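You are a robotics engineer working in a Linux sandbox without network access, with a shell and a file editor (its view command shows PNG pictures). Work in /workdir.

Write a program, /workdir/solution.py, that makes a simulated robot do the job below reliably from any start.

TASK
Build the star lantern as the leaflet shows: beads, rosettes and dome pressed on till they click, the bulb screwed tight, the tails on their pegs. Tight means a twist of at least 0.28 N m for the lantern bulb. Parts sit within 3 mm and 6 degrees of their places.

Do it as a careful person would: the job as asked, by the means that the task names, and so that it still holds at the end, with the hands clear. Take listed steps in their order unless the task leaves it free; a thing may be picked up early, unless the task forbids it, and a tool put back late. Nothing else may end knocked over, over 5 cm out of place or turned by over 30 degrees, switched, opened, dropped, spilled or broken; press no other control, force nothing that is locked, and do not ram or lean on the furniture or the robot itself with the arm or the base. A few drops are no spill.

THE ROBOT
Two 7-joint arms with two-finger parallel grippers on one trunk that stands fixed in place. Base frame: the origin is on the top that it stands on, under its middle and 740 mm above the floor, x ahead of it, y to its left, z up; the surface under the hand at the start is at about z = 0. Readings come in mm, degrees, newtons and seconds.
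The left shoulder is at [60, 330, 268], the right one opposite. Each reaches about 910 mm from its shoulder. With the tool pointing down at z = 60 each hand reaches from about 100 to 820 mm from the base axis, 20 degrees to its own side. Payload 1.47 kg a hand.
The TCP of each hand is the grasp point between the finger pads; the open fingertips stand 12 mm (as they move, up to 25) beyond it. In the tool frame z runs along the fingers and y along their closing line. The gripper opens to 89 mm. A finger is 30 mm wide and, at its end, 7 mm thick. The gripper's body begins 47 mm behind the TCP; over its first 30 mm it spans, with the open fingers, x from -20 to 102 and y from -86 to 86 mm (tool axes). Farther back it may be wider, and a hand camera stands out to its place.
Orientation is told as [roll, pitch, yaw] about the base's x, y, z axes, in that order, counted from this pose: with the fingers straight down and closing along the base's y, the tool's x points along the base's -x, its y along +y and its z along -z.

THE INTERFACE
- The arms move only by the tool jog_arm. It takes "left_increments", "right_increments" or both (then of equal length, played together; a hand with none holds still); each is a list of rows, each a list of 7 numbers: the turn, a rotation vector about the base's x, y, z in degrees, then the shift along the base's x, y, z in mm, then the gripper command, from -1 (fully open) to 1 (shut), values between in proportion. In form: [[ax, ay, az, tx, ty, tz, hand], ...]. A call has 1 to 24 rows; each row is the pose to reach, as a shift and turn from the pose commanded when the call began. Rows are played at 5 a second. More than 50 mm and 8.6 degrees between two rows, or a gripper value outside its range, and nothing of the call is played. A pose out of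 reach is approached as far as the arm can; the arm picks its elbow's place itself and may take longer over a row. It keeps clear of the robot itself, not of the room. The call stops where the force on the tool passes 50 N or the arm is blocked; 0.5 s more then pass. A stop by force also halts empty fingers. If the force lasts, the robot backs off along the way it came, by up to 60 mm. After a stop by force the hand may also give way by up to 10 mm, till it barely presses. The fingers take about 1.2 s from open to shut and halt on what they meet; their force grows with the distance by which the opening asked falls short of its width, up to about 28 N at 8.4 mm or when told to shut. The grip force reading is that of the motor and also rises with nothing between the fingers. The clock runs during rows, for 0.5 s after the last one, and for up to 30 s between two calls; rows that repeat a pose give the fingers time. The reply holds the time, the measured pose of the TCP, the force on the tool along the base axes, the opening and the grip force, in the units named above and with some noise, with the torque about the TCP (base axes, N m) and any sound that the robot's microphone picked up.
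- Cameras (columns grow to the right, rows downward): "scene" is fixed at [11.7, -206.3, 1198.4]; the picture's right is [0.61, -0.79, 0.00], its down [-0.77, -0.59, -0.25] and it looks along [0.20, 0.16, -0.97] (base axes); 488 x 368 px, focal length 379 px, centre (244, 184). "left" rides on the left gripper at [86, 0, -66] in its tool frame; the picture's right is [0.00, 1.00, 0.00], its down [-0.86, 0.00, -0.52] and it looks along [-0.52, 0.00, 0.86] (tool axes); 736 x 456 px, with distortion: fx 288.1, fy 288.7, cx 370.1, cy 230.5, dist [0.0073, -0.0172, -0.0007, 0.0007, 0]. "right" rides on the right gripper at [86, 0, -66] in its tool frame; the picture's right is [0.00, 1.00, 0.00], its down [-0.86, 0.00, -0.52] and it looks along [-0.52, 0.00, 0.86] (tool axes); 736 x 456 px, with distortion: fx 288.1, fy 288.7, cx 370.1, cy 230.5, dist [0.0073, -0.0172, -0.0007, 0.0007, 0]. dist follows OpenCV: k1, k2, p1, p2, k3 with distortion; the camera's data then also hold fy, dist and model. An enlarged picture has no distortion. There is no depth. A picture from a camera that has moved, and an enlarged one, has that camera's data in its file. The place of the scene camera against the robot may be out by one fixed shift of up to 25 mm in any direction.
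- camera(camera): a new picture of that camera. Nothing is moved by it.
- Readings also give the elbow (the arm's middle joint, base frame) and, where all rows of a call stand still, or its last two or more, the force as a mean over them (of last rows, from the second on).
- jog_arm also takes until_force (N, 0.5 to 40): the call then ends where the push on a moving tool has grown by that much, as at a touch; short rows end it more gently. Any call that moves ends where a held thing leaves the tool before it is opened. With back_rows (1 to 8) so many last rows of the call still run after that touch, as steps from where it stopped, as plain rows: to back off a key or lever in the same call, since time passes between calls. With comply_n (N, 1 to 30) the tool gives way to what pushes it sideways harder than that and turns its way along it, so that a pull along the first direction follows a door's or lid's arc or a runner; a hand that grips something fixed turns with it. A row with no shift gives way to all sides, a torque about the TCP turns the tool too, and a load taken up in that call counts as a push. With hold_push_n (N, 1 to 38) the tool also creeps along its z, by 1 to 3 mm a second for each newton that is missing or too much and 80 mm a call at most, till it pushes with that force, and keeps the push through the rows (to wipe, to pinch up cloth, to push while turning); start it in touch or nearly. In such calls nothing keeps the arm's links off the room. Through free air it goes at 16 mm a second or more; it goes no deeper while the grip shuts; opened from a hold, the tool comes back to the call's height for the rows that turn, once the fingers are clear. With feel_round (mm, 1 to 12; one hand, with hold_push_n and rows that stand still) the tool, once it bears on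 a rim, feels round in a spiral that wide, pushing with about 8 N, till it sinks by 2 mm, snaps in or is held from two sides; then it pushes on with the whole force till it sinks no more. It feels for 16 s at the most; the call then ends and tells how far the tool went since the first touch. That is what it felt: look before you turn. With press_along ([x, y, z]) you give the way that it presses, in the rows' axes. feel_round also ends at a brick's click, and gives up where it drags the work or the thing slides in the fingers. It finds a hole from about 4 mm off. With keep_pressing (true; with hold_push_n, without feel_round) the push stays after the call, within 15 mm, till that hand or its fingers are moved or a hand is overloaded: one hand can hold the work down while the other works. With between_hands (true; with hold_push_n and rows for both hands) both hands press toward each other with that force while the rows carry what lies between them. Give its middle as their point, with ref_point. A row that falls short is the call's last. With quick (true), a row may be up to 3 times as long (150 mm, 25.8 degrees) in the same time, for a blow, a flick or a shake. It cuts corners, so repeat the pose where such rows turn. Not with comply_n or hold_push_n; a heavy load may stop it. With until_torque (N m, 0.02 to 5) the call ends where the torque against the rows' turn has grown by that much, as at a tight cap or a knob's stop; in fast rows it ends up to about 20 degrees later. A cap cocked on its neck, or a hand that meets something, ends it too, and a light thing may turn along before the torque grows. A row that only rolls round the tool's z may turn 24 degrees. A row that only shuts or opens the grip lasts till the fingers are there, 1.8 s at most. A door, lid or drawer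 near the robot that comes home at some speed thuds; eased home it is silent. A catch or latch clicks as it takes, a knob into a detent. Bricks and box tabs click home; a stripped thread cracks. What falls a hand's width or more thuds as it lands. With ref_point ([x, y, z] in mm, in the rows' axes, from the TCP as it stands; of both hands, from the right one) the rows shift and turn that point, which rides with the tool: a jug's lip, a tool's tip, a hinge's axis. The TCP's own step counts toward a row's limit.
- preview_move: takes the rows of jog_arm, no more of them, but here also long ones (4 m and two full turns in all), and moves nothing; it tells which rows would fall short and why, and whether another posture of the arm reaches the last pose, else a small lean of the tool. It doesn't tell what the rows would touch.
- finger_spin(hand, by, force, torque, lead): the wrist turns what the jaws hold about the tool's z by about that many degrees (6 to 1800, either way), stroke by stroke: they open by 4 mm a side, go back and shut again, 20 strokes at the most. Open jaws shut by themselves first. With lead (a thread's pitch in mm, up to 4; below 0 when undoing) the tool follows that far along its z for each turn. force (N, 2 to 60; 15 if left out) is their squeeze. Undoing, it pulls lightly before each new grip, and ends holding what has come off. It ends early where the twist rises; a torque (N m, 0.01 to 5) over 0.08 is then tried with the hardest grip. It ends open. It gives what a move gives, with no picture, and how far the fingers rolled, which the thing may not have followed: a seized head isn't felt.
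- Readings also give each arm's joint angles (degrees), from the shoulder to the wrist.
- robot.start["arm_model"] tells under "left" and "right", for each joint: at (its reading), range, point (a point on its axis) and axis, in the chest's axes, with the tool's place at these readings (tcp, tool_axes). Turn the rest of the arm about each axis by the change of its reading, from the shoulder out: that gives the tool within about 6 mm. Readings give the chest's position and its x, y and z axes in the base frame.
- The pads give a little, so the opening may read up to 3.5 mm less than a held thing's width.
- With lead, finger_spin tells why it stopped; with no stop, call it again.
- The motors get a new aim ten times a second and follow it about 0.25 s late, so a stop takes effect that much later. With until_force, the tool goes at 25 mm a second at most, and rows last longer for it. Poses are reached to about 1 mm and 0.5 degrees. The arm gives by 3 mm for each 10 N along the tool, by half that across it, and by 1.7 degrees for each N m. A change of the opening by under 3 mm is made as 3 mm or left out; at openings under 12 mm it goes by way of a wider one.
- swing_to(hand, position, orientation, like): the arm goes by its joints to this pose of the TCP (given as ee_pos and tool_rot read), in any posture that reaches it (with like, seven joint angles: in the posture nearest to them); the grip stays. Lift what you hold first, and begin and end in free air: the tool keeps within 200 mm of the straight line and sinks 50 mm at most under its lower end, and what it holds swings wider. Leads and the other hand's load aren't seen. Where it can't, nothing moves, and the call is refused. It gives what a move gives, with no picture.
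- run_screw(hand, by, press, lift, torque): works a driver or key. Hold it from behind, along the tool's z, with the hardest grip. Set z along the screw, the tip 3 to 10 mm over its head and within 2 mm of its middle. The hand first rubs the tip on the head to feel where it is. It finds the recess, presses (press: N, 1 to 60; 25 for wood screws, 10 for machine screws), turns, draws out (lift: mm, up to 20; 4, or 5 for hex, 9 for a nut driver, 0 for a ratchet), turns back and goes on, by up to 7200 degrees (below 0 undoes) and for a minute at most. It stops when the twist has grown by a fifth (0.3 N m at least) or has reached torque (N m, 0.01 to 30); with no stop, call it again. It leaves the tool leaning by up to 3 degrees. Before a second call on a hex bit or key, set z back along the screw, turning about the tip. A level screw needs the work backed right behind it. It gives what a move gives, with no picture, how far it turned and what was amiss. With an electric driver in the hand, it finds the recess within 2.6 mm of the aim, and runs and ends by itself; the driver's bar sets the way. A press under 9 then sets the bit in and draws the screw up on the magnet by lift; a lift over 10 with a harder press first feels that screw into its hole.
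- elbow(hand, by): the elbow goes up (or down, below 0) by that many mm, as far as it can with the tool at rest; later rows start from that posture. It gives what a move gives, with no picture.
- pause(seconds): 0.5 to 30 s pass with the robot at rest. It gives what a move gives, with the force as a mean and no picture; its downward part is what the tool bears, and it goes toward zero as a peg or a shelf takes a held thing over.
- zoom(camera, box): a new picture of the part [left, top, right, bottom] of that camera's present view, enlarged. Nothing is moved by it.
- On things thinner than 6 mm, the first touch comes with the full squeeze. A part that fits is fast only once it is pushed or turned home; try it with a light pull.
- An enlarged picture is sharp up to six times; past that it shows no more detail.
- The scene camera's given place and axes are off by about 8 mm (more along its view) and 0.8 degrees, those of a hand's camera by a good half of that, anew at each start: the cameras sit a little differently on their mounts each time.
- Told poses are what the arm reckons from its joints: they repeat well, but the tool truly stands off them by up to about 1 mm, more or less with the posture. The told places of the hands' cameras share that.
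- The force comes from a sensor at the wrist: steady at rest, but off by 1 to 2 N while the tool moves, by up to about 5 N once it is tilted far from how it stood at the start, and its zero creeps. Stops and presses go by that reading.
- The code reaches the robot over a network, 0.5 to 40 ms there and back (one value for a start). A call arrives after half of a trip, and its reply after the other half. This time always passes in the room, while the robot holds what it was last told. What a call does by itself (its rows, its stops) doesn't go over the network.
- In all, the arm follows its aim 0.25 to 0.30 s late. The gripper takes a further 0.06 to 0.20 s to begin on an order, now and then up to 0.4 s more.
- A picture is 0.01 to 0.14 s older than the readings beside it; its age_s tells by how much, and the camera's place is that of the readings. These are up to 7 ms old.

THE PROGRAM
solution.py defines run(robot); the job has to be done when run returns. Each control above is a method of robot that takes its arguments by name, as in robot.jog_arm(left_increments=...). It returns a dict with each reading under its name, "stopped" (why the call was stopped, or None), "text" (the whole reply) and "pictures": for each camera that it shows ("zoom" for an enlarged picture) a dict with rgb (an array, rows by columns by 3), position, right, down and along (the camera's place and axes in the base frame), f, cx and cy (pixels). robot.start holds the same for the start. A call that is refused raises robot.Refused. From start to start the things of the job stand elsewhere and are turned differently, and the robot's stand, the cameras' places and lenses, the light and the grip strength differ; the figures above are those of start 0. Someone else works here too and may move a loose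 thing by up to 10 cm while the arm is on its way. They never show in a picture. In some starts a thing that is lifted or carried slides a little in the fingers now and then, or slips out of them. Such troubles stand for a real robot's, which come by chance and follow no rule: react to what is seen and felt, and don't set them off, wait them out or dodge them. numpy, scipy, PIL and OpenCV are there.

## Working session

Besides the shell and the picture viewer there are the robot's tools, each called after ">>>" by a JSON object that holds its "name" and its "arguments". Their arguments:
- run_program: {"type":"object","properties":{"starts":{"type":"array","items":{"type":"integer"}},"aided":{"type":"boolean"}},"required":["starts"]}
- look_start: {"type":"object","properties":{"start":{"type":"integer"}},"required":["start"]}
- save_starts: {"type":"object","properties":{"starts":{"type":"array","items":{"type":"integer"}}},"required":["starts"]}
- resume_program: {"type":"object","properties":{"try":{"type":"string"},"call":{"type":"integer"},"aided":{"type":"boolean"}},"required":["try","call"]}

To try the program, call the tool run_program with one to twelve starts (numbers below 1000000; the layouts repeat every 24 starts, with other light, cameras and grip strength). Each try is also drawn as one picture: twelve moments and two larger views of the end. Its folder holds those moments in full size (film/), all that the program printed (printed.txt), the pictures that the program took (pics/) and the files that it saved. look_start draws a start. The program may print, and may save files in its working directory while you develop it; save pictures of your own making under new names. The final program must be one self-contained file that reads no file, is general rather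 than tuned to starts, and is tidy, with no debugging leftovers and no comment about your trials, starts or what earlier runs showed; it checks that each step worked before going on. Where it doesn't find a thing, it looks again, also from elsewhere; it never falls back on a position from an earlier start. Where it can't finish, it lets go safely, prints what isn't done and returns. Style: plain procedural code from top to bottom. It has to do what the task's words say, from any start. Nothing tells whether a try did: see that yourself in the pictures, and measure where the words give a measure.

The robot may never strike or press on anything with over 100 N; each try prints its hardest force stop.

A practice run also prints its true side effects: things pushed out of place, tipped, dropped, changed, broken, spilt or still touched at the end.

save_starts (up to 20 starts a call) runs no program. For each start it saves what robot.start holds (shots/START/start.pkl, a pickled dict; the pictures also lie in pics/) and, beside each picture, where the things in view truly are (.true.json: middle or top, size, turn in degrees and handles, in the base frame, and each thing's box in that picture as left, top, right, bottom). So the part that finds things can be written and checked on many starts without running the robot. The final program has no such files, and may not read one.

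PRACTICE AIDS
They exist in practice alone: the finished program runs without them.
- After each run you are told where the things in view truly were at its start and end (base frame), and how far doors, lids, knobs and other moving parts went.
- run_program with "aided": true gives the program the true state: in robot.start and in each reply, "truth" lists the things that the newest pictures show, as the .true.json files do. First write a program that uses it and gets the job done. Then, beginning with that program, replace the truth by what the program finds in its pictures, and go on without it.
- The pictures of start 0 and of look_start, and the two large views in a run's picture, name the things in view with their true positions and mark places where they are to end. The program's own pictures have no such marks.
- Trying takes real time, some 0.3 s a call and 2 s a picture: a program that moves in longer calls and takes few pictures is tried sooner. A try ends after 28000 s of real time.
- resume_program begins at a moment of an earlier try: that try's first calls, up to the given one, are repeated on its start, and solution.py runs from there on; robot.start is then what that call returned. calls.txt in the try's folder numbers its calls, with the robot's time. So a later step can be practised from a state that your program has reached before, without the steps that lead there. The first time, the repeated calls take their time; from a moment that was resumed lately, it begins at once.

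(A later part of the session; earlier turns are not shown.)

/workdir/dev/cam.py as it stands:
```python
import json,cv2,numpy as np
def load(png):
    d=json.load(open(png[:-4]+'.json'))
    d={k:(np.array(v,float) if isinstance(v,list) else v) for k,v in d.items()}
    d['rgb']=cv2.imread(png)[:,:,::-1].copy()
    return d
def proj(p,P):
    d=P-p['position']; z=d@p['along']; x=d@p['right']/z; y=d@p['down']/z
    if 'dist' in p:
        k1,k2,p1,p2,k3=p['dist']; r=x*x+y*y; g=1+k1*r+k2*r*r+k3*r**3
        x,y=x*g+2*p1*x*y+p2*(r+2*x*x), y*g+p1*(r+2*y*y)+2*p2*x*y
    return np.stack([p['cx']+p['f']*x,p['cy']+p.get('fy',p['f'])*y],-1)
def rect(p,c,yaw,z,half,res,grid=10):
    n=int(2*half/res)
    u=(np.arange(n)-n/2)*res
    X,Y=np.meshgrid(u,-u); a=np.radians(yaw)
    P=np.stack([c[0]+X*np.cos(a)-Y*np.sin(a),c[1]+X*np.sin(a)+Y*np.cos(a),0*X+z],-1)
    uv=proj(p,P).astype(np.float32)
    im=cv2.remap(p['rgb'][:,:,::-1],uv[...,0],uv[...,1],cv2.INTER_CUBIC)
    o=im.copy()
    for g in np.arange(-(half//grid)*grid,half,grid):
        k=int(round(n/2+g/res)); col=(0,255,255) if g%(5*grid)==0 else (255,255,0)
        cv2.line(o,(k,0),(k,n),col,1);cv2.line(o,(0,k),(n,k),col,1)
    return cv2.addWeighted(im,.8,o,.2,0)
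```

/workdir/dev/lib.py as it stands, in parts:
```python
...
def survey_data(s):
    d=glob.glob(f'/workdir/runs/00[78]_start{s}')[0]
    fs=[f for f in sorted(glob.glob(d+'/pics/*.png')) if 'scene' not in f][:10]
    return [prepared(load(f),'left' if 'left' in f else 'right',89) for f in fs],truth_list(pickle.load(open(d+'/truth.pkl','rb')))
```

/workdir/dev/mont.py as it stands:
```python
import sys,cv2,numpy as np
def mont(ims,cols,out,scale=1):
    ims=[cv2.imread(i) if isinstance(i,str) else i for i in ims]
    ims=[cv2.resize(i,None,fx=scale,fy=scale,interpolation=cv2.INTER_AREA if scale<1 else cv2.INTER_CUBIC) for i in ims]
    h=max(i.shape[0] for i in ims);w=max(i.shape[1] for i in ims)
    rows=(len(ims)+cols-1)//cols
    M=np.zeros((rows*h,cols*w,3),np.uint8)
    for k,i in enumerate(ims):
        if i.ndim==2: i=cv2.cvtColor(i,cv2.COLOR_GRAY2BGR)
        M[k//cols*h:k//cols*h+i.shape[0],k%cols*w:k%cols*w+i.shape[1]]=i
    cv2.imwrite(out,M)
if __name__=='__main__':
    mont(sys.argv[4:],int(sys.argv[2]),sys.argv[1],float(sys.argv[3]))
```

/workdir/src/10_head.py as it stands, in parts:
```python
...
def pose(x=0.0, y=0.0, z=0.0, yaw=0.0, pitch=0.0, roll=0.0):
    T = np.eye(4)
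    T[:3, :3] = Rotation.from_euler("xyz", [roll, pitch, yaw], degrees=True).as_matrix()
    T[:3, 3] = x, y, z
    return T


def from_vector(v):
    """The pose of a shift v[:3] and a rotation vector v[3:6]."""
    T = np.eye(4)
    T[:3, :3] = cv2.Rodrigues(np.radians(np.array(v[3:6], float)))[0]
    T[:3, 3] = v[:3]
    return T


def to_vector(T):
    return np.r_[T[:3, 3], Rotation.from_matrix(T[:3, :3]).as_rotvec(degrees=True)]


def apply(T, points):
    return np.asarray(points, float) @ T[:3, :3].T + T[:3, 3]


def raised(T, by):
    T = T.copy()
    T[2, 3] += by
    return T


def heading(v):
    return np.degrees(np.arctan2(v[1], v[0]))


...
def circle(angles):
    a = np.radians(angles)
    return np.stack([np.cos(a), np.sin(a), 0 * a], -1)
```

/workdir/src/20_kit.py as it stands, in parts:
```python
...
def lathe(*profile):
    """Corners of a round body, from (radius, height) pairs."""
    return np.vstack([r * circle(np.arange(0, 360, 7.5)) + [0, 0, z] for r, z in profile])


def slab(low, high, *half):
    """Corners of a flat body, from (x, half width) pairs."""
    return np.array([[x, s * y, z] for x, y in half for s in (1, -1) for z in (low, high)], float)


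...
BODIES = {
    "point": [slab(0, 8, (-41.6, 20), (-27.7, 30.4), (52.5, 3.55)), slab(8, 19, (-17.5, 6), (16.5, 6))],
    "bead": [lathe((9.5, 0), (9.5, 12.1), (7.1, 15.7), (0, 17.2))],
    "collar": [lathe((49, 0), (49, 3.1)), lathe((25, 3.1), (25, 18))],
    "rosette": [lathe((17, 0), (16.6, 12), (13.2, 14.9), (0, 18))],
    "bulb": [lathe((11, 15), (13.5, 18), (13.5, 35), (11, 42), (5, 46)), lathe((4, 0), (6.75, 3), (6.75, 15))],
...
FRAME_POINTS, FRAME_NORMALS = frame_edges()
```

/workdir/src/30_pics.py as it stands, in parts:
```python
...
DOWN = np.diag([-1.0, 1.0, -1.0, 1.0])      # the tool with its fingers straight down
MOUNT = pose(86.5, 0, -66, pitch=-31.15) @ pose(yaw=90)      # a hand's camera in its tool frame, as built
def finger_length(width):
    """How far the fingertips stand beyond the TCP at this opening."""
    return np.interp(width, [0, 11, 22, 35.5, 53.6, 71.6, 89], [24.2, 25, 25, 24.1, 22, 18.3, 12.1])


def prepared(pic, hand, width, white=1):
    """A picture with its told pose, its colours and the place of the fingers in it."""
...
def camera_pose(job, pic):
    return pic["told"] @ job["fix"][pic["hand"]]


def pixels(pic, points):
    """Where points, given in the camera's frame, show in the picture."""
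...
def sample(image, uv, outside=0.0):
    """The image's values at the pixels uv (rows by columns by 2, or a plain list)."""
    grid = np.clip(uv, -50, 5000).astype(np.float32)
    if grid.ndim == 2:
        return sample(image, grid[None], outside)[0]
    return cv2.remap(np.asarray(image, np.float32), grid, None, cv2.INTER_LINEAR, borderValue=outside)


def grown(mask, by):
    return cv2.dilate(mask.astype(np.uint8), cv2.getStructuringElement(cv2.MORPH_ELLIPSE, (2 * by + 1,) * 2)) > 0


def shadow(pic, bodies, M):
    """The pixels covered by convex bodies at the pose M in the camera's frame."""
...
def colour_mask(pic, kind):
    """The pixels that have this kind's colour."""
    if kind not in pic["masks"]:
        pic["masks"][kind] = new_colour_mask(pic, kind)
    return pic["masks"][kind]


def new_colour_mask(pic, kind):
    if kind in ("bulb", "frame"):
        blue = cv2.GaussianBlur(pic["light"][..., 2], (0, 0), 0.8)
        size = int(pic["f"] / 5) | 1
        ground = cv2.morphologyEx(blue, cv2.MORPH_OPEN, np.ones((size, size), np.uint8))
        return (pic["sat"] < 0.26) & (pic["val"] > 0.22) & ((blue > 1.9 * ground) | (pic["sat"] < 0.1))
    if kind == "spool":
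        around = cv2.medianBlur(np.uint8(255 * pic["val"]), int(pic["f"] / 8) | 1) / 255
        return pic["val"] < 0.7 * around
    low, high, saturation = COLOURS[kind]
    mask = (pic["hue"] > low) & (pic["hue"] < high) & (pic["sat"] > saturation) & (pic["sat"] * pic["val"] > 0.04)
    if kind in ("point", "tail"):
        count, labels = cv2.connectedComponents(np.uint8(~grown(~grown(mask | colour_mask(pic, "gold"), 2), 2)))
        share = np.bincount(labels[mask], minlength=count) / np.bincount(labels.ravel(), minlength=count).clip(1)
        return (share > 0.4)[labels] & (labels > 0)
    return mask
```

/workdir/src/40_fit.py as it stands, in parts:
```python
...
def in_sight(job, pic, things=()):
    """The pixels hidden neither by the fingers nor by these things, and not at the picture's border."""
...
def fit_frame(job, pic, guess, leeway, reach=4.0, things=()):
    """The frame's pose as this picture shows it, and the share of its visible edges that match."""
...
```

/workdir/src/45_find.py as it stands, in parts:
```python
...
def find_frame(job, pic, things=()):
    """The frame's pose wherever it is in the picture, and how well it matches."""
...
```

```bash
cd /workdir && cat > src/50_room.py <<'E'
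# ---------------------------------------------------------------- the room to move in

CELL = 2.5
CORNER = np.array([-150.0, -1100.0])
GRID = np.stack(np.meshgrid(np.arange(440), np.arange(880), indexing="ij"), -1) * CELL + CORNER
SHOULDERS = {"left": np.array([60.0, 330.0, 268.0]), "right": np.array([60.0, -330.0, 268.0])}
SIDES = {"left": 1, "right": -1}
WRIST = 246.6       # from the TCP
MARGINS = (0, 2.5, 7.5, 20)


def map_clutter(job, pics):
    """The heights of all that is not the bare table in most of the pictures: the leaflet, dishes and the like."""
    cells = GRID[::2, ::2]
    heights, standing = np.zeros(cells.shape[:2], np.float32), np.ones(cells.shape[:2], bool)
    views = [(pic, inv(camera_pose(job, pic)),
              np.dstack([pic["val"] >= 0, colour_mask(pic, "clutter"), colour_mask(pic, "paper")])
              * in_sight(job, pic)[..., None]) for pic in pics]
    for z in (4, 12, 20, 30, 45, *range(60, 330, 20)):
        points = np.dstack([cells, np.full(heights.shape, z)]).astype(np.float32)
        votes = sum(sample(masks, pixels(pic, apply(to_camera, points))) for pic, to_camera, masks in views)
        filled = votes[..., 1 if z < 50 else 2] >= 0.8 * votes[..., 0].clip(0 if z < 10 else 2)
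        standing = filled & grown(standing, 3)
        heights[standing] = z * 1.05 + 4
    return cv2.resize(heights, GRID.shape[1::-1], interpolation=cv2.INTER_NEAREST)


def footprint(corners):
    """The cells of the map under a convex body."""
    cells = np.zeros(GRID.shape[:2], np.uint8)
    hull = cv2.convexHull(np.int32(np.round((corners[:, 1::-1] - CORNER[::-1]) / CELL * 4)))
    return cv2.fillConvexPoly(cells, hull, 1, shift=2) > 0


def height_maps(job, without=None):
    """How high things stand over each cell of the table, once for each of the MARGINS kept round them."""
    bodies = [lathe((radius, 400)) + [x, y, 0] for x, y, radius in ((0, 0, 35), (60, 330, 45), (60, -330, 45))]
    if job["frame"] is not None:
        bodies += [apply(job["frame"], body) for body in FRAME_BODIES]
    for thing in job["things"]:
        if thing is not without:
            bodies += [apply(thing["pose"], body) for body in BODIES[thing["kind"]]]
    heights = job["clutter"].copy()
    for body in bodies:
        np.maximum(heights, body[:, 2].max(), out=heights, where=footprint(body))
    return [cv2.dilate(heights, disc(int(margin / CELL))) for margin in MARGINS]


def clearance(heights, points):
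    """The least height of these points over the map; below 0 where one of them is inside something."""
    i, j = np.round((points[..., :2].reshape(-1, 2) - CORNER) / CELL).astype(int).T
    return (points[..., 2].ravel() - heights[i.clip(0, len(heights) - 1), j.clip(0, heights.shape[1] - 1)]).min()


def hand_points(width):
    """Points on the underside of a hand at this opening, in the hand's frame."""
    tip = finger_length(width)
    fingers = [[x, s * (width / 2 + y), z - tip] for x in np.linspace(-15, 15, 7) for s in (1, -1)
               for y, z in ((0, 0), (3.5, 0), (7, 0), (10, 20), (22, 40), (35, 55))]
    body = [[x, y, 47] for x in np.linspace(-102, 20, 7) for y in np.linspace(-86, 86, 9)]
    return np.vstack([fingers, body, lathe((50, 130), (55, 230))[::4]])


def crowding(maps, points):
    """What it costs to put these points where they are: 100 and more if they hit something."""
    depths = [max(0, -clearance(heights, points)) for heights in maps]
    return sum(weight * (1 + depth / 20) for weight, depth in zip((100, 20, 6, 1.5), depths) if depth > 0)


def arm_state(hand, H):
    """The wrist's bearing, distance and height from the shoulder, and the hand's twist against that bearing."""
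    wrist = apply(H, [0, 0, WRIST]) - SHOULDERS[hand]
    return np.array([heading(wrist), norm(wrist[:2]), wrist[2], (heading(H[:, 1]) - 90 - heading(wrist)) % 360])


def reach_margin(hand, H):
    """How far this pose of the hand is inside the arm's range; below 0 if it is outside."""
    bearing, out, up, twist = arm_state(hand, H)
    return min(out - 208, 630 - np.hypot(out - 76, up), 168 - abs(twist - 180),
               3 * (SIDES[hand] * bearing + (87 if out > 240 else 100)), 135 - SIDES[hand] * bearing)


def way_between(hand, A, B, tuck):
    """Poses from A to B at height 0, round the shoulder and within the wrist's range, drawn in by `tuck` halfway."""
    ends = np.array([arm_state(hand, H) for H in (A, B)])
    wrists = ends[:, 1:2] * circle(ends[:, 0])
    leans = np.array([to_vector(pose(yaw=-end[0] - end[3]) @ H)[3:] for end, H in zip(ends, (A, B))])
    count = int(max(norm(wrists[1] - wrists[0]) / 30, abs(ends[1] - ends[0])[[0, 3]].max() / 7)) + 2
    way = []
    for share in np.linspace(0, 1, count):
        weights = np.array([1 - share, share])
        bearing, _, _, twist = weights @ ends
        out = max(norm(weights @ wrists) - tuck * np.sqrt(4 * weights.prod()), min(215, *ends[:, 1]))
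        H = pose(*SHOULDERS[hand] + out * circle(bearing), bearing + twist) @ from_vector([0, 0, 0, *weights @ leans])
        way.append(at_height(H @ pose(z=-WRIST), 0))
    return way


def best_way(maps, hand, A, B, points):
    """The way from A to B on which these points of the hand and its load need the least height, and that height."""
    options = []
    for tuck in (0, 50, 110, 200):
        way = way_between(hand, A, B, tuck)
        swept = np.array([apply(H, points) for H in way])
        beside = [-clearance(maps[-1], swept[k]) for k in (0, -1)]
        height = 12 - clearance(maps[-1 if max(beside) < 150 else 0], swept)
        options.append((max(height, min(A[2, 3], B[2, 3])) + tuck / 4, way, height))
    return min(options, key=lambda option: option[0])[1:]


E
cat > src/60_move.py <<'E'
# ---------------------------------------------------------------- moving and looking

def hand_pose(job, hand):
    """The hand's frame has its origin at the TCP, z up from the fingers and the camera toward -x."""
    roll, pitch, yaw = job["read"][hand + "_tool_rot"]
    return pose(*job["read"][hand + "_ee_pos"], yaw, pitch, roll)


def opening(job, hand):
    return job["read"][hand + "_width"]


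def move(job, hand, goals, width=None, step=40.0, **options):
    """Takes the hand through these poses, with the fingers asked to this width. Returns why it stopped, if it did."""
    if width is not None:
        job["grip"][hand] = float(np.clip(1 - 2 * width / 89, -1, 1))
    way = [hand_pose(job, hand)]
    for goal in goals:
        last = way[-1]
        change = to_vector(inv(last) @ goal)
        count = int(max(norm(change[:3]) / step, norm(change[3:]) / 8)) + 1
        way += [last @ from_vector(change * k / count) for k in range(1, count + 1)]
    way.append(way[-1])
    for first in range(1, len(way), 20):
        here = hand_pose(job, hand)
        rows = [[*to_vector(H @ inv(here))[3:].tolist(), *(H - here)[:3, 3].tolist(), job["grip"][hand]]
                for H in way[first:first + 20]]
        job["read"] = job["robot"].jog_arm(**{hand + "_increments": rows}, **options)
        if job["read"]["stopped"]:
            return job["read"]["stopped"]
    return None


def set_fingers(job, hand, width):
    job["grip"][hand] = float(np.clip(1 - 2 * width / 89, -1, 1))
    job["read"] = job["robot"].jog_arm(**{hand + "_increments": [[0] * 6 + [job["grip"][hand]]] * 3})


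def polar(hand, bearing, out, z):
    """The upright hand at this place round its shoulder, the bearing counted outward, with the camera outermost."""
    bearing = SIDES[hand] * bearing
    return pose(*(SHOULDERS[hand] + out * circle(bearing))[:2], z, bearing + 180)


def swing(job, hand, H):
    """Swings the arm to this upright pose of the hand, elbow up."""
    bearing, out, up, twist = arm_state(hand, H)
    span, upper, fore = np.hypot(out - 76, up), 297.7, 351.2
    shoulder = 79.8 - heading([out - 76, up]) - np.degrees(np.arccos((upper ** 2 + span ** 2 - fore ** 2) / (2 * upper * span)))
    elbow = 202.9 - np.degrees(np.arccos((upper ** 2 + fore ** 2 - span ** 2) / (2 * upper * fore)))
    joints = [-SIDES[hand] * bearing, shoulder, 0, elbow, 0, 180 - shoulder - elbow, SIDES[hand] * (twist - 180)]
    job["read"] = job["robot"].swing_to(hand=hand, position=H[:3, 3].tolist(), like=[float(q) for q in joints],
                                        orientation=[0, 0, float(heading(H[:, 0]))])


def park(job, hand):
    rest = polar(hand, 70, 330, 330)
    if norm((hand_pose(job, hand) - rest)[:3, 3]) > 20:
        travel(job, hand, rest, width=89)
        swing(job, hand, rest)


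def travel(job, hand, goal, width=None, load=None):
    """Takes the hand, with the thing that it carries, up over what is in the way, across and down to the goal."""
    here, points = hand_pose(job, hand), hand_points(opening(job, hand))
    if load:
        points = np.vstack([points, apply(load["held"], np.vstack(BODIES[load["kind"]]))])
    else:
        points = np.vstack([points, hand_points(30)])
    way, height = best_way(height_maps(job, load), hand, here, goal, points)
    heights = np.linspace(here[2, 3], goal[2, 3], len(way)).clip(min(height, 360))
    return move(job, hand, [*map(at_height, way, heights), goal], width)


def photo(job, hand):
    pic = job["robot"].camera(camera=hand)["pictures"][hand]
    return prepared(pic, hand, opening(job, hand), job["white"][hand])


def close_up(job, pic, kind, T):
    """An enlarged picture of the thing at T, from where the wide picture was just taken."""
    hand = pic["hand"]
    uv = pixels(pic, apply(inv(camera_pose(job, pic)) @ T, np.vstack(BODIES[kind])))
    size = np.array(pic["hue"].shape[::-1])
    box = size * np.clip(((1.25 * np.ptp(uv, axis=0) + 25) / size).max(), 0.2, 0.9)
    corner = np.clip((uv.min(0) + uv.max(0) - box) / 2, 0, size - box)
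    reply = job["robot"].zoom(camera=hand, box=[int(v) for v in (*corner, *corner + box)])
    return prepared(reply["pictures"]["zoom"], hand, opening(job, hand), job["white"][hand])


def viewpoints(job, hand, target, distance):
    """Poses from which this hand's camera sees the target, each with its cost, the cheapest first."""
    maps, points, found = height_maps(job), hand_points(89), []
    for yaw, (pitch, slant) in itertools.product(range(0, 360, 15), ((0, 15), (-10, 35), (-25, 50))):
        eye = apply(pose(*target, yaw, -slant), [0, 0, distance])
        H = pose(*eye, yaw, pitch) @ pose(*-(DOWN @ MOUNT)[:3, 3])
        if reach_margin(hand, H) > 5:
            found.append((20 * crowding(maps, apply(H, points)) - pitch, H))
    return sorted(found, key=lambda view: view[0])


E
cat > src/70_survey.py <<'E'
# ---------------------------------------------------------------- the survey

def look_around(job, bearings, out):
    """Pictures of the whole table from both hands."""
    pics = []
    for hand in SIDES:
        park(job, other(hand))
        for bearing in bearings:
            travel(job, hand, polar(hand, bearing, out, 330), width=89)
            pics.append(photo(job, hand))
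    return pics


def frame_white(job, pic, T):
    """The colour of the white frame in this picture, against what it is under even light."""
    uv = pixels(pic, apply(inv(camera_pose(job, pic)) @ T, FRAME_POINTS - 4.5 * FRAME_NORMALS))
    colour = np.median(sample(pic["rgb"], uv[sample(in_sight(job, pic), uv) > 0.9]), 0)
    return colour / colour.mean() / [1.04, 1.02, 0.94]


def calibrate(job, pics):
    """Finds from pictures of the frame where it lies and how each camera truly sits on its hand.

    Returns by how many mm the pictures still disagree.
    """
    fits = [(pic, *find_frame(job, pic)) for pic in pics]
    fits = [(pic, T) for pic, T, match in fits if match > 0.8]
    if {pic["hand"] for pic, _ in fits} != set(SIDES):
        return np.inf
    fits = [(pic, turned_like(T, fits[0][1])) for pic, T in fits]
    turn = max(range(0, 360, 72), key=lambda turn: sum(
        fit_frame(job, pic, T @ pose(yaw=turn), [2, 2, 2, 0.3, 0.3, 1], 1)[1] for pic, T in fits))
    fits = [(pic, T @ pose(yaw=turn)) for pic, T in fits]
    for hand in SIDES:
        job["white"][hand] = np.median([frame_white(job, pic, T) for pic, T in fits if pic["hand"] == hand], 0)
    sights = [(pic, inv(camera_pose(job, pic)) @ T) for pic, T in fits]

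    def gaps(v):
        fix = {"left": from_vector(v[4:10]), "right": from_vector(v[10:])}
        return np.array([to_vector(inv(pose(*v[:4])) @ pic["told"] @ fix[pic["hand"]] @ M) * [1, 1, 1, 3, 3, 3]
                         * (250 / norm(M[:3, 3])) ** 1.5 for pic, M in sights])

    start = np.r_[fits[0][1][:2, 3], 0, heading(fits[0][1][:, 0]), np.zeros(12)]
    stiffness = np.r_[0, 0, 0.3, 0, [0.08, 0.08, 0.08, 0.6, 0.6, 0.6] * 2]
    v = least_squares(lambda v: np.r_[gaps(v).ravel(), stiffness * v], start, loss="soft_l1", f_scale=0.5).x
    job["frame"], job["fix"] = pose(*v[:4]), {"left": from_vector(v[4:10]), "right": from_vector(v[10:])}
    log("calib", v, norm(gaps(v)[:, :3], axis=1))
    return norm(gaps(v)[:, :3], axis=1).max()


def turned_like(T, known):
    """Of the five poses at which the frame looks alike but for its tabs, the one turned most like the known one."""
    return T @ pose(yaw=72 * round(heading((inv(T) @ known)[:, 0]) / 72))


def frame_pictures(job):
    """Close pictures of the frame from several sides, by both hands."""
    pics = []
    for hand in reversed(SIDES):
        park(job, other(hand))
        views, chosen = viewpoints(job, hand, job["frame"][:3, 3], 260), []
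        for cost, H in views:
            if cost < 60 and len(chosen) < 3 and all(norm(to_vector(inv(H) @ C)[3:]) > 80 for C in chosen):
                chosen.append(H)
        for H in sorted(chosen, key=lambda H: arm_state(hand, H)[3]):
            travel(job, hand, H, width=89)
            pics.append(photo(job, hand))
    return pics


def survey(job):
    """Finds the frame, the cameras' true places, the parts and all else on the table."""
    for hand in SIDES:
        move(job, hand, [at_height(hand_pose(job, hand), 360)], 89)
    for hand in sorted(SIDES, key=lambda hand: -SIDES[hand] * hand_pose(job, hand)[1, 3]):
        swing(job, hand, polar(hand, 70, 330, 345))
    pics = look_around(job, (90, 45, 0, -45), 450)
    job["frame"], match = max((find_frame(job, pic) for pic in pics), key=lambda fit: fit[1])
    job["clutter"] = map_clutter(job, pics)
    pics += frame_pictures(job)
    calibrate(job, pics)
    pics = [prepared(pic, pic["hand"], pic["width"], job["white"][pic["hand"]]) for pic in pics]
    return pics


E
cat > src/90_run.py <<'E'
def new_job(robot):
    return {"robot": robot, "read": robot.start, "frame": None, "things": [],
            "clutter": np.zeros(GRID.shape[:2], np.float32), "grip": dict.fromkeys(SIDES, -1.0),
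            "fix": dict.fromkeys(SIDES, np.eye(4)), "white": dict.fromkeys(SIDES, 1.0)}


E
python3 - <<'E'
s=open('/workdir/src/10_head.py').read()
s=s.replace('def heading','''def at_height(T, z):
    return raised(T, z - T[2, 3])


def heading''')
open('/workdir/src/10_head.py','w').write(s)
s=open('/workdir/src/20_kit.py').read()
s=s.rstrip()+'''
FRAME_BODIES = [lathe((137, 6)), lathe((19, 41))]
FRAME_BODIES += [apply(pose(x, -130, 0, 90), slab(0, z, (-h, w), (h, w)))
                 for x in (-80, 80) for z, h, w in ((6, 13, 11), (20, 10, 3))]
FRAME_BODIES += [lathe((3.5, z)) + r * circle(a + 72 * k) for k in range(5) for r, a, z in ((104, 90, 23), (97, 126, 15))]


'''
open('/workdir/src/20_kit.py','w').write(s)
s=open('/workdir/src/30_pics.py').read()
s=s.replace('''def grown(mask, by):
    return cv2.dilate(mask.astype(np.uint8), cv2.getStructuringElement(cv2.MORPH_ELLIPSE, (2 * by + 1,) * 2)) > 0
''','''def disc(radius):
    return cv2.getStructuringElement(cv2.MORPH_ELLIPSE, (2 * radius + 1, 2 * radius + 1))


def grown(mask, by):
    return cv2.dilate(np.uint8(mask), disc(by)) > 0


def bridged(mask, by):
    return ~grown(~grown(mask, by), by)
''').replace('np.uint8(~grown(~grown(mask | colour_mask(pic, "gold"), 2), 2))','np.uint8(bridged(mask | colour_mask(pic, "gold"), 2))')
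s=s.replace('''    if kind == "spool":
        around = cv2.medianBlur(np.uint8(255 * pic["val"]), int(pic["f"] / 8) | 1) / 255
        return pic["val"] < 0.7 * around
''','''    if kind == "paper":
        return bridged((pic["sat"] < 0.22) & (pic["val"] > 0.2), 8)
    if kind == "clutter":
        around = cv2.medianBlur(np.uint8(255 * pic["val"].clip(0, 1)), 41) / 255
        return grown(bridged(~colour_mask(pic, "wood") | colour_mask(pic, "paper") | (pic["val"] < 0.72 * around), 8), 1)
''')
open('/workdir/src/30_pics.py','w').write(s)
s=open('/workdir/src/60_move.py').read()
s=s.replace('def hand_pose','''def other(hand):
    return "left" if hand == "right" else "right"


def hand_pose''',1)
open('/workdir/src/60_move.py','w').write(s)
E
cat > dev/dbg.py <<'E'
import pickle as _pk, time as _tm
np.set_printoptions(precision=2,suppress=True,linewidth=200)
_L=[]
def log(*a):
    if not _L: _L.append(open('log.txt','w'))
    print(*[round(float(x),2) if isinstance(x,(float,np.floating)) else x for x in a],file=_L[0],flush=True)
def slim(pic): return {k:v for k,v in pic.items() if k not in('light','hue','sat','val','masks','fingers')}
def dump(job,name,**more): _pk.dump(dict({k:v for k,v in job.items() if k not in('robot','read')},**more),open(name+'.pkl','wb'))
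class Spy:
    def __init__(s,robot): s.r=robot; s.start=robot.start; s.Refused=robot.Refused; s.n=0
    def __getattr__(s,name):
        def f(**kw):
            s.n+=1
            try: r=getattr(s.r,name)(**kw)
            except s.Refused as e:
                log('   #',s.n,name,'REFUSED',e); raise
            if name in('camera','zoom'): log('   #',s.n,name); return r
            h=kw.get('hand') or ('left' if 'left_increments' in kw else 'right')
            if h+'_ee_pos' not in r: log('   #',s.n,name,r['text'][:150]); return r
            extra=[l for l in r['text'].split('\n') if l and not l.startswith(('left_','right_','time_s','chest'))]
            log('   #',s.n,'t%.0f'%r['time_s'],name[:6],h[0],{k:v for k,v in kw.items() if 'incr' not in k and k not in('hand','like','position','orientation')} or '',r[h+'_ee_pos'],r[h+'_tool_rot'],'F',r[h+'_wrist_force'],'w',r[h+'_width'],r[h+'_finger_force'],' | '.join(extra)[:400])
            return r
        return f
E
cat > dev/x1.py <<'E'
def run(robot):
    job=new_job(Spy(robot))
    pics=survey(job)
    dump(job,'survey',pics=[slim(p) for p in pics])
E
cat > mk.sh <<'E'
#!/bin/sh
# mk.sh [extra files]: development build with logging
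cd /workdir; cat src/*.py dev/dbg.py "$@" > solution.py; python3 -m py_compile solution.py
E
chmod +x mk.sh; ./mk.sh dev/x1.py; echo 'def log(*a): pass' >> dev/lib.py
```

```text
(no output)
```

>>> {"name": "run_program", "arguments": {"starts": [0], "aided": true}}

```text
start 0: the program ran to its end; ended at 88 s after 42 calls; force stops 0; side effects: none; picture: runs/012_start0/film.png
truly, at the start (base frame, mm): lantern frame middle [292.0, -186.0, 21.0], turned -176.0 degrees; red star point middle [293.0, 285.0, 10.0], turned 176.0 degrees; red star point middle [165.0, 95.0, 10.0], turned -32.0 degrees; red star point middle [163.0, 252.0, 10.0], turned 74.0 degrees; red star point middle [186.0, 392.0, 10.0], turned -111.0 degrees; red star point middle [346.0, 34.0, 10.0], turned 43.0 degrees; blue collar middle [422.0, 202.0, 9.0], turned -9.0 degrees; pink lantern tail middle [555.0, 305.0, 7.0], turned -52.0 degrees; pink lantern tail middle [424.0, 336.0, 7.0], turned 166.0 degrees; yellow bead middle [470.0, -463.0, 9.0], turned -60.0 degrees; green rosette middle [176.0, -474.0, 9.0], turned -47.0 degrees; yellow bead middle [315.0, -455.0, 9.0], turned 168.0 degrees; green rosette middle [300.0, -387.0, 9.0], turned 127.0 degrees; yellow bead middle [246.0, -375.0, 9.0], turned 176.0 degrees; green rosette middle [117.0, -491.0, 9.0], turned -170.0 degrees; yellow bead middle [213.0, -550.0, 9.0], turned -78.0 degrees
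truly, at the end (base frame, mm): lantern frame middle [292.0, -186.0, 21.0], turned -176.0 degrees; red star point middle [293.0, 285.0, 10.0], turned 176.0 degrees; red star point middle [165.0, 95.0, 10.0], turned -32.0 degrees; red star point middle [163.0, 252.0, 10.0], turned 74.0 degrees; red star point middle [186.0, 392.0, 10.0], turned -111.0 degrees; red star point middle [346.0, 34.0, 10.0], turned 43.0 degrees; blue collar middle [422.0, 202.0, 9.0], turned -9.0 degrees; pink lantern tail middle [555.0, 305.0, 7.0], turned -52.0 degrees; yellow bead middle [470.0, -463.0, 9.0], turned -60.0 degrees; green rosette middle [176.0, -474.0, 9.0], turned -47.0 degrees; yellow bead middle [315.0, -455.0, 9.0], turned 168.0 degrees; green rosette middle [300.0, -387.0, 9.0], turned 127.0 degrees; yellow bead middle [246.0, -375.0, 9.0], turned 176.0 degrees; green rosette middle [117.0, -491.0, 9.0], turned -170.0 degrees; yellow bead middle [213.0, -550.0, 9.0], turned -78.0 degrees; green rosette middle [420.0, -495.0, 9.0], turned -171.0 degrees
```

```bash
cd /workdir && cut -c1-200 runs/012_start0/log.txt | grep -v camera
cat > dev/t6.py <<'E'
from lib import *
import time
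ims=[]
for f in sys.argv[1:]:
    job=pickle.load(open(f+'/survey.pkl','rb')); pics=[prepared(p,p['hand'],p['width'],job['white'][p['hand']]) for p in job['pics']]
    t=time.time(); h=map_clutter(job,pics)
    im=cv2.applyColorMap(np.uint8(255*np.sqrt(h/350)),cv2.COLORMAP_JET); im[h==0]=0
    ims.append(im[::-1,::-1][40:420,20:-20].copy())
print(time.time()-t)
mont(ims,min(3,len(ims)),'/workdir/pics/a.png',1 if len(ims)<2 else .55)
E
python3 dev/t6.py runs/012_start0
```

```text
   # 1 t1 jog_ar l  [463.2, 17.2, 360.9] [-0.1, -0.2, 0.0] F [-0.2, 0.2, 0.0] w 88.8 0.0 left joints allow a turn about the tool's z of: [30.0, -310.0]
   # 2 t2 jog_ar r  [108.9, -727.9, 359.8] [-0.2, -0.3, -0.2] F [0.0, -0.1, 0.1] w 88.8 0.2 right joints allow a turn about the tool's z of: [80.0, -280.0]
   # 3 t5 swing_ r  [173.0, -640.0, 345.4] [-0.2, 0.1, 110.0] F [-0.4, -0.2, 0.1] w 88.8 0.1 
   # 4 t8 swing_ l  [172.6, 640.5, 345.3] [0.2, 0.0, -109.9] F [0.0, 0.0, 0.0] w 88.8 0.0 
   # 5 t11 jog_ar l  [60.1, 779.4, 329.8] [-0.2, -0.3, -90.2] F [0.0, 0.5, 0.1] w 88.8 0.0 left joints allow a turn about the tool's z of: [170.0, -170.0]
   # 7 t14 jog_ar l  [378.7, 648.3, 330.1] [0.2, 0.1, -134.9] F [-0.1, 0.4, 0.2] w 88.8 0.0 left joints allow a turn about the tool's z of: [170.0, -170.0]
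   # 9 t18 jog_ar l  [509.8, 329.9, 329.6] [-0.4, 0.3, -179.9] F [-0.2, 0.3, 0.0] w 88.8 0.2 left joints allow a turn about the tool's z of: [170.0, -180.0]
   # 11 t22 jog_ar l  [377.7, 11.7, 330.4] [0.1, -0.2, 134.9] F [0.2, 0.4, 0.1] w 88.8 0.1 left joints allow a turn about the tool's z of: [170.0, -220.0]
   # 13 t26 jog_ar l  [236.2, 453.3, 330.0] [0.4, 0.0, -145.0] F [0.1, 0.2, 0.2] w 88.8 0.2 left joints allow a turn about the tool's z of: [290.0, -280.0]
   # 14 t28 jog_ar l  [172.6, 639.8, 329.8] [-0.5, -0.1, -110.0] F [0.1, 0.3, 0.2] w 88.8 0.0 left joints allow a turn about the tool's z of: [250.0, -230.0]
   # 15 t29 swing_ l  [172.6, 639.8, 329.9] [0.2, 0.1, -110.0] F [-0.2, 0.2, -0.1] w 88.8 0.2 
   # 16 t32 jog_ar r  [59.9, -780.5, 329.6] [0.5, -0.1, 90.2] F [0.1, 0.1, 0.0] w 88.8 0.0 right joints allow a turn about the tool's z of: [170.0, -170.0]
   # 18 t36 jog_ar r  [378.2, -648.1, 330.5] [-0.2, -0.3, 134.7] F [-0.2, -0.4, 0.0] w 88.8 0.0 right joints allow a turn about the tool's z of: [170.0, -170.0]
   # 20 t39 jog_ar r  [509.5, -329.6, 329.8] [0.0, 0.1, -179.9] F [-0.1, -0.6, -0.2] w 88.8 0.1 right joints allow a turn about the tool's z of: [180.0, -170.0]
   # 22 t43 jog_ar r  [378.5, -11.4, 330.2] [0.0, 0.0, -134.9] F [0.1, -0.4, 0.1] w 88.8 0.1 right joints allow a turn about the tool's z of: [220.0, -170.0]
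   # 24 t50 jog_ar r  [316.4, -157.9, 250.1] [-0.2, 0.0, 82.5] F [0.1, -0.3, -0.1] w 88.8 0.1 right joints allow a turn about the tool's z of: [90.0, -360.0]
   # 25 t52 jog_ar r  [303.4, -175.9, 190.4] [0.0, 0.3, 59.9] F [0.1, -0.3, 0.0] w 88.8 0.1 right joints allow a turn about the tool's z of: [70.0, -360.0]
   # 27 t56 jog_ar r  [274.6, -192.2, 189.8] [0.1, -0.1, 179.9] F [-0.1, -0.1, 0.0] w 88.8 0.0 right joints allow a turn about the tool's z of: [190.0, -280.0]
   # 28 t57 jog_ar r  [274.6, -192.4, 189.4] [0.1, 0.0, -179.6] F [0.0, -0.2, -0.1] w 88.8 0.1 right joints allow a turn about the tool's z of: [190.0, -280.0]
   # 30 t61 jog_ar r  [294.5, -212.2, 190.9] [0.0, 0.2, -90.4] F [-0.1, -0.1, 0.2] w 88.8 0.1 right joints allow a turn about the tool's z of: [290.0, -180.0]
   # 32 t65 jog_ar r  [241.3, -456.1, 278.7] [-0.2, 0.0, 168.5] F [-0.4, -0.5, -0.2] w 88.8 0.2 right joints allow a turn about the tool's z of: [300.0, -260.0]
   # 33 t69 jog_ar r  [173.3, -639.9, 329.6] [0.0, -0.3, 110.3] F [0.0, -0.3, -0.4] w 88.8 0.0 right joints allow a turn about the tool's z of: [230.0, -250.0]
   # 34 t70 swing_ r  [172.4, -640.2, 329.6] [0.0, -0.2, 109.9] F [0.1, 0.3, 0.0] w 88.8 0.1 
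   # 35 t74 jog_ar l  [270.4, 287.7, 244.8] [0.0, -0.3, 125.6] F [-0.2, 0.1, 0.1] w 88.8 0.1 left joints allow a turn about the tool's z of: [220.0, -140.0]
   # 36 t79 jog_ar l  [308.2, -178.9, 189.6] [-0.3, 0.4, 44.9] F [0.1, 0.2, -0.2] w 88.8 0.1 left joints allow a turn about the tool's z of: [140.0, -240.0]
   # 38 t83 jog_ar l  [276.6, -191.7, 218.0] [0.2, -0.2, 173.4] F [-0.1, 0.1, 0.1] w 88.8 0.0 left joints allow a turn about the tool's z of: [270.0, -110.0]
   # 39 t84 jog_ar l  [274.8, -192.8, 189.2] [0.2, -0.1, 179.9] F [0.2, 0.5, 0.1] w 88.8 0.1 left joints allow a turn about the tool's z of: [280.0, -100.0]
   # 41 t88 jog_ar l  [294.2, -212.1, 190.3] [-0.3, 0.0, -90.1] F [0.1, 0.2, 0.1] w 88.8 0.1 left joints allow a turn about the tool's z of: [360.0, -20.0]
calib [ 292.89 -189.93    0.5  -175.61   -2.38    0.74    6.08    0.11    0.28   -0.06    2.41    1.27    5.14    0.22   -0.25   -0.11] [0.35 0.74 0.11 0.2  0.15 0.07 0.1  0.28 0.89 0.27 0.75 0.73 0.4
1.10343337059021
```

View /workdir/pics/a.png

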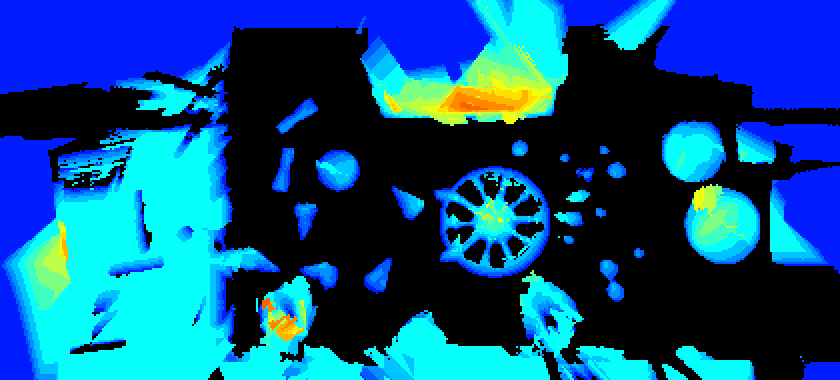

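```bash
cd /workdir && cat > dev/t7.py <<'E'
from lib import *
from scipy.optimize import minimize
WH=pickle.load(open('/workdir/dev/white.pkl','rb'))
out={}
for s in range(24,48):
    pics,tr=survey_data(s); job={'fix':{'left':np.eye(4),'right':np.eye(4)}}
    pics=[prepared(p,p['hand'],89,WH[s][p['hand']]/[1.04,1.02,.94]) for p in pics]
    h=map_clutter(job,pics); m=(h>110)&(GRID[...,0]>400)
    n,lab,st,c=cv2.connectedComponentsWithStats(np.uint8(m)); k=st[1:,4].argmax()+1; c=GRID[lab==k].mean(0)
    V=[(p,inv(p['told']),np.float32(colour_mask(p,'paper')),in_sight(job,p)) for p in pics]
    def rect(v,d):
        w,l=v[3]/2+d,v[4]; t=np.linspace(0,1,30)
        P=np.vstack([np.c_[0*t,(2*t-1)*w,0*t-d],np.c_[0*t,(2*t-1)*w,0*t+l+d],np.c_[0*t,0*t+w,t*l],np.c_[0*t,0*t-w,t*l]])
        return apply(pose(v[0],v[1],0,v[2],v[5]),P)
    def f(v,d):
        a,b=rect(v,-d),rect(v,d)
        return -sum(((sample(m,pixels(p,apply(C,a)))-sample(m,pixels(p,apply(C,b))))*sample(se,pixels(p,apply(C,b)))*sample(se,pixels(p,apply(C,a)))).sum() for p,C,m,se in V)
    v=np.array([c[0]-45,c[1],0,400,320,20.])
    for ds in ((15,30,50),(5,12,25),(3,6,12)):
        r=minimize(lambda v:sum(f(v,d) for d in ds),v,method='Nelder-Mead',options=dict(initial_simplex=np.vstack([v,v+np.diag([20,30,5,30,30,5.])]),maxfev=150)); v=r.x
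    L=inv(pose(v[0],v[1],0,v[2]))
    d=[(np.hypot(max(0,-q[0],q[0]-100),max(0,abs(q[1])-v[3]/2)),t['kind'],q[:2].round()) for t in tr for q in [apply(L,t['pose'][:3,3])]]
    print(s,v.round(),int(r.fun),[(int(a),b) for a,b,c in sorted(d,key=lambda x:x[0])[:3]]); out[s]=v
pickle.dump(out,open('/workdir/dev/leaf.pkl','wb'))
E
python3 dev/t7.py
```

```text
24 [ 555. -126.    1.  429.  145.   30.] -1175 [(151, 'bead'), (172, 'collar'), (210, 'point')]
25 [542. -36.  -1. 425. 128.  30.] -1384 [(38, 'bead'), (61, 'point'), (87, 'bead')]
26 [615. -58. -21. 330.   1.  79.] -598 [(76, 'bead'), (103, 'rosette'), (189, 'point')]
27 [ 540. -138.    0.  427.  307.   30.] -857 [(77, 'point'), (142, 'collar'), (149, 'rosette')]
28 [ 533. -160.    5.  423.  304.   30.] -975 [(98, 'point'), (98, 'point'), (108, 'bead')]
29 [546. 266.  -0. 422. 305.  30.] -1182 [(53, 'bead'), (58, 'bead'), (68, 'point')]
30 [526. -25.  -4. 425. 176.  30.] -1026 [(66, 'bead'), (70, 'rosette'), (101, 'bead')]
31 [608.  37.  -6. 331. 264.  29.] -123 [(65, 'point'), (199, 'bead'), (222, 'collar')]
32 [573. 450.  -1. 431.  31.  25.] -968 [(64, 'bead'), (135, 'point'), (155, 'tail')]
33 [ 539. -141.    4.  425.  306.   29.] -871 [(69, 'bead'), (75, 'bead'), (103, 'point')]
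34 [ 523. -103.   -3.  434.   30.   44.] -934 [(70, 'bead'), (121, 'point'), (145, 'collar')]
35 [523. -51.   3. 422. 206.  29.] -1162 [(72, 'rosette'), (102, 'point'), (114, 'point')]
36 [ 563. -118.   14.  324.   29.   43.] -623 [(90, 'tail'), (133, 'point'), (161, 'bead')]
37 [546.  18.   1. 418. 280.  30.] -1127 [(105, 'collar'), (156, 'bead'), (168, 'frame')]
38 [ 556. -150.    3.  421.  152.   31.] -835 [(57, 'point'), (97, 'rosette'), (124, 'collar')]
39 [688.  19.  15. 217. 219.   9.] -95 [(56, 'collar'), (211, 'point'), (239, 'tail')]
40 [ 552. -137.   -1.  428.  168.   30.] -1351 [(44, 'bead'), (101, 'bead'), (104, 'point')]
41 [ 516. -126.    0.  425.  307.   30.] -1095 [(78, 'point'), (84, 'rosette'), (90, 'rosette')]
42 [540.  14.   8. 427. 261.  30.] -913 [(105, 'bead'), (106, 'point'), (108, 'tail')]
43 [562. -96.   1. 412. 309.  29.] -744 [(80, 'rosette'), (112, 'point'), (123, 'point')]
44 [ 656. -143.   20.  455.   32.   34.] -720 [(118, 'point'), (121, 'tail'), (204, 'collar')]
45 [635. 123. -12. 615.  12.  17.] -712 [(88, 'bead'), (121, 'tail'), (158, 'bead')]
46 [562. 467.   1. 430.  20.  39.] -1197 [(36, 'bead'), (55, 'tail'), (72, 'rosette')]
47 [ 578. -134.    1.  422.  139.   30.] -1038 [(71, 'point'), (110, 'bead'), (117, 'collar')]
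```

```bash
cd /workdir && python3 - <<'E'
s=open('/workdir/src/50_room.py').read()
a=s.index('def map_clutter'); b=s.index('def footprint')
s=s[:a]+'''def find_leaflet(job, pics):
    """The middle of the leaflet's foot: where its outline has the most paper inside and the least outside."""
    def border(by):
        t = np.linspace(-1, 1, 12)[:, None]
        square = np.vstack([[0, 0, s] + t * [0, 1, 0] for s in (1, -1)] + [[0, s, 0] + t * [0, 0, 1] for s in (1, -1)])
        return apply(pose(pitch=30), square * [0, 212 + by, 151 + by] + [0, 0, 151])

    best = pose(500)
    for step, counts in ((25, (12, 32, 1)), (8, (4, 4, 4)), (3, (3, 3, 2))):
        guesses = [best @ from_vector([step * i, step * j, 0, 0, 0, step * k / 3])
                   for i, j, k in itertools.product(*(range(-n, n + 1) for n in counts))]
        points = np.array([apply(T, np.vstack([border(-1.5 * step), border(1.5 * step)])) for T in guesses])
        scores = 0
        for pic in pics:
            paper = (2 * colour_mask(pic, "paper") - 1) * in_sight(job, pic)
            inside, outside = np.hsplit(sample(paper, pixels(pic, apply(inv(camera_pose(job, pic)), points))), 2)
            scores += ((inside > 0.5) & (outside < -0.5)).sum(1) - (inside < -0.5).sum(1)
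        best = guesses[scores.argmax()]
    return best


def map_clutter(job, pics):
    """The heights of the leaflet and of all else that most pictures show as neither bare table nor a known thing."""
    cells, views = GRID[::2, ::2], []
    for pic in pics:
        to_camera = inv(camera_pose(job, pic))
        known = grown(shadow(pic, known_bodies(job), to_camera), 6)
        masks = np.dstack([np.ones(known.shape), colour_mask(pic, "clutter") & ~known]) * in_sight(job, pic)[..., None]
        views.append((pic, to_camera, masks))
    heights, standing = np.zeros(cells.shape[:2], np.float32), np.ones(cells.shape[:2], bool)
    for z in (4, 12, 20, 30, 42):
        points = np.dstack([cells, np.full(heights.shape, z)])
        votes = sum(sample(masks, pixels(pic, apply(to_camera, points))) for pic, to_camera, masks in views)
        standing = (votes[..., 1] >= 0.7 * votes[..., 0]) & grown(standing, 2)
        heights[standing] = z + 6
    heights = cv2.resize(heights, GRID.shape[1::-1], interpolation=cv2.INTER_NEAREST)
    behind, aside, _ = np.moveaxis(apply(inv(find_leaflet(job, pics)), np.dstack([GRID, heights])), 2, 0)
    return np.maximum(heights, np.float32((behind + 5) * 1.73 * (behind < 160) * (abs(aside) < 215)))


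def known_bodies(job, without=None):
    bodies = [] if job["frame"] is None else [apply(job["frame"], body) for body in FRAME_BODIES]
    return bodies + [apply(thing["pose"], body) for thing in job["things"] if thing is not without
                     for body in BODIES[thing["kind"]]]


'''+s[b:]
a=s.index('    bodies = [lathe((radius, 400))'); b=s.index('        np.maximum(heights, body')
s=s[:a]+'''    columns = [lathe((radius, 400)) + [x, y, 0] for x, y, radius in ((0, 0, 35), (60, 330, 45), (60, -330, 45))]
    heights = job["clutter"].copy()
    for body in columns + known_bodies(job, without):
'''+s[b:]
open('/workdir/src/50_room.py','w').write(s)
s=open('/workdir/src/20_kit.py').read()
s=s.replace('ROUND =','COUNTS = {"point": 5, "bead": 5, "collar": 1, "rosette": 5, "bulb": 1, "dome": 1, "tail": 2}\nROUND =')
open('/workdir/src/20_kit.py','w').write(s)
E
python3 dev/t6.py runs/012_start0; ./mk.sh dev/x1.py
```

```text
1.309976577758789
```

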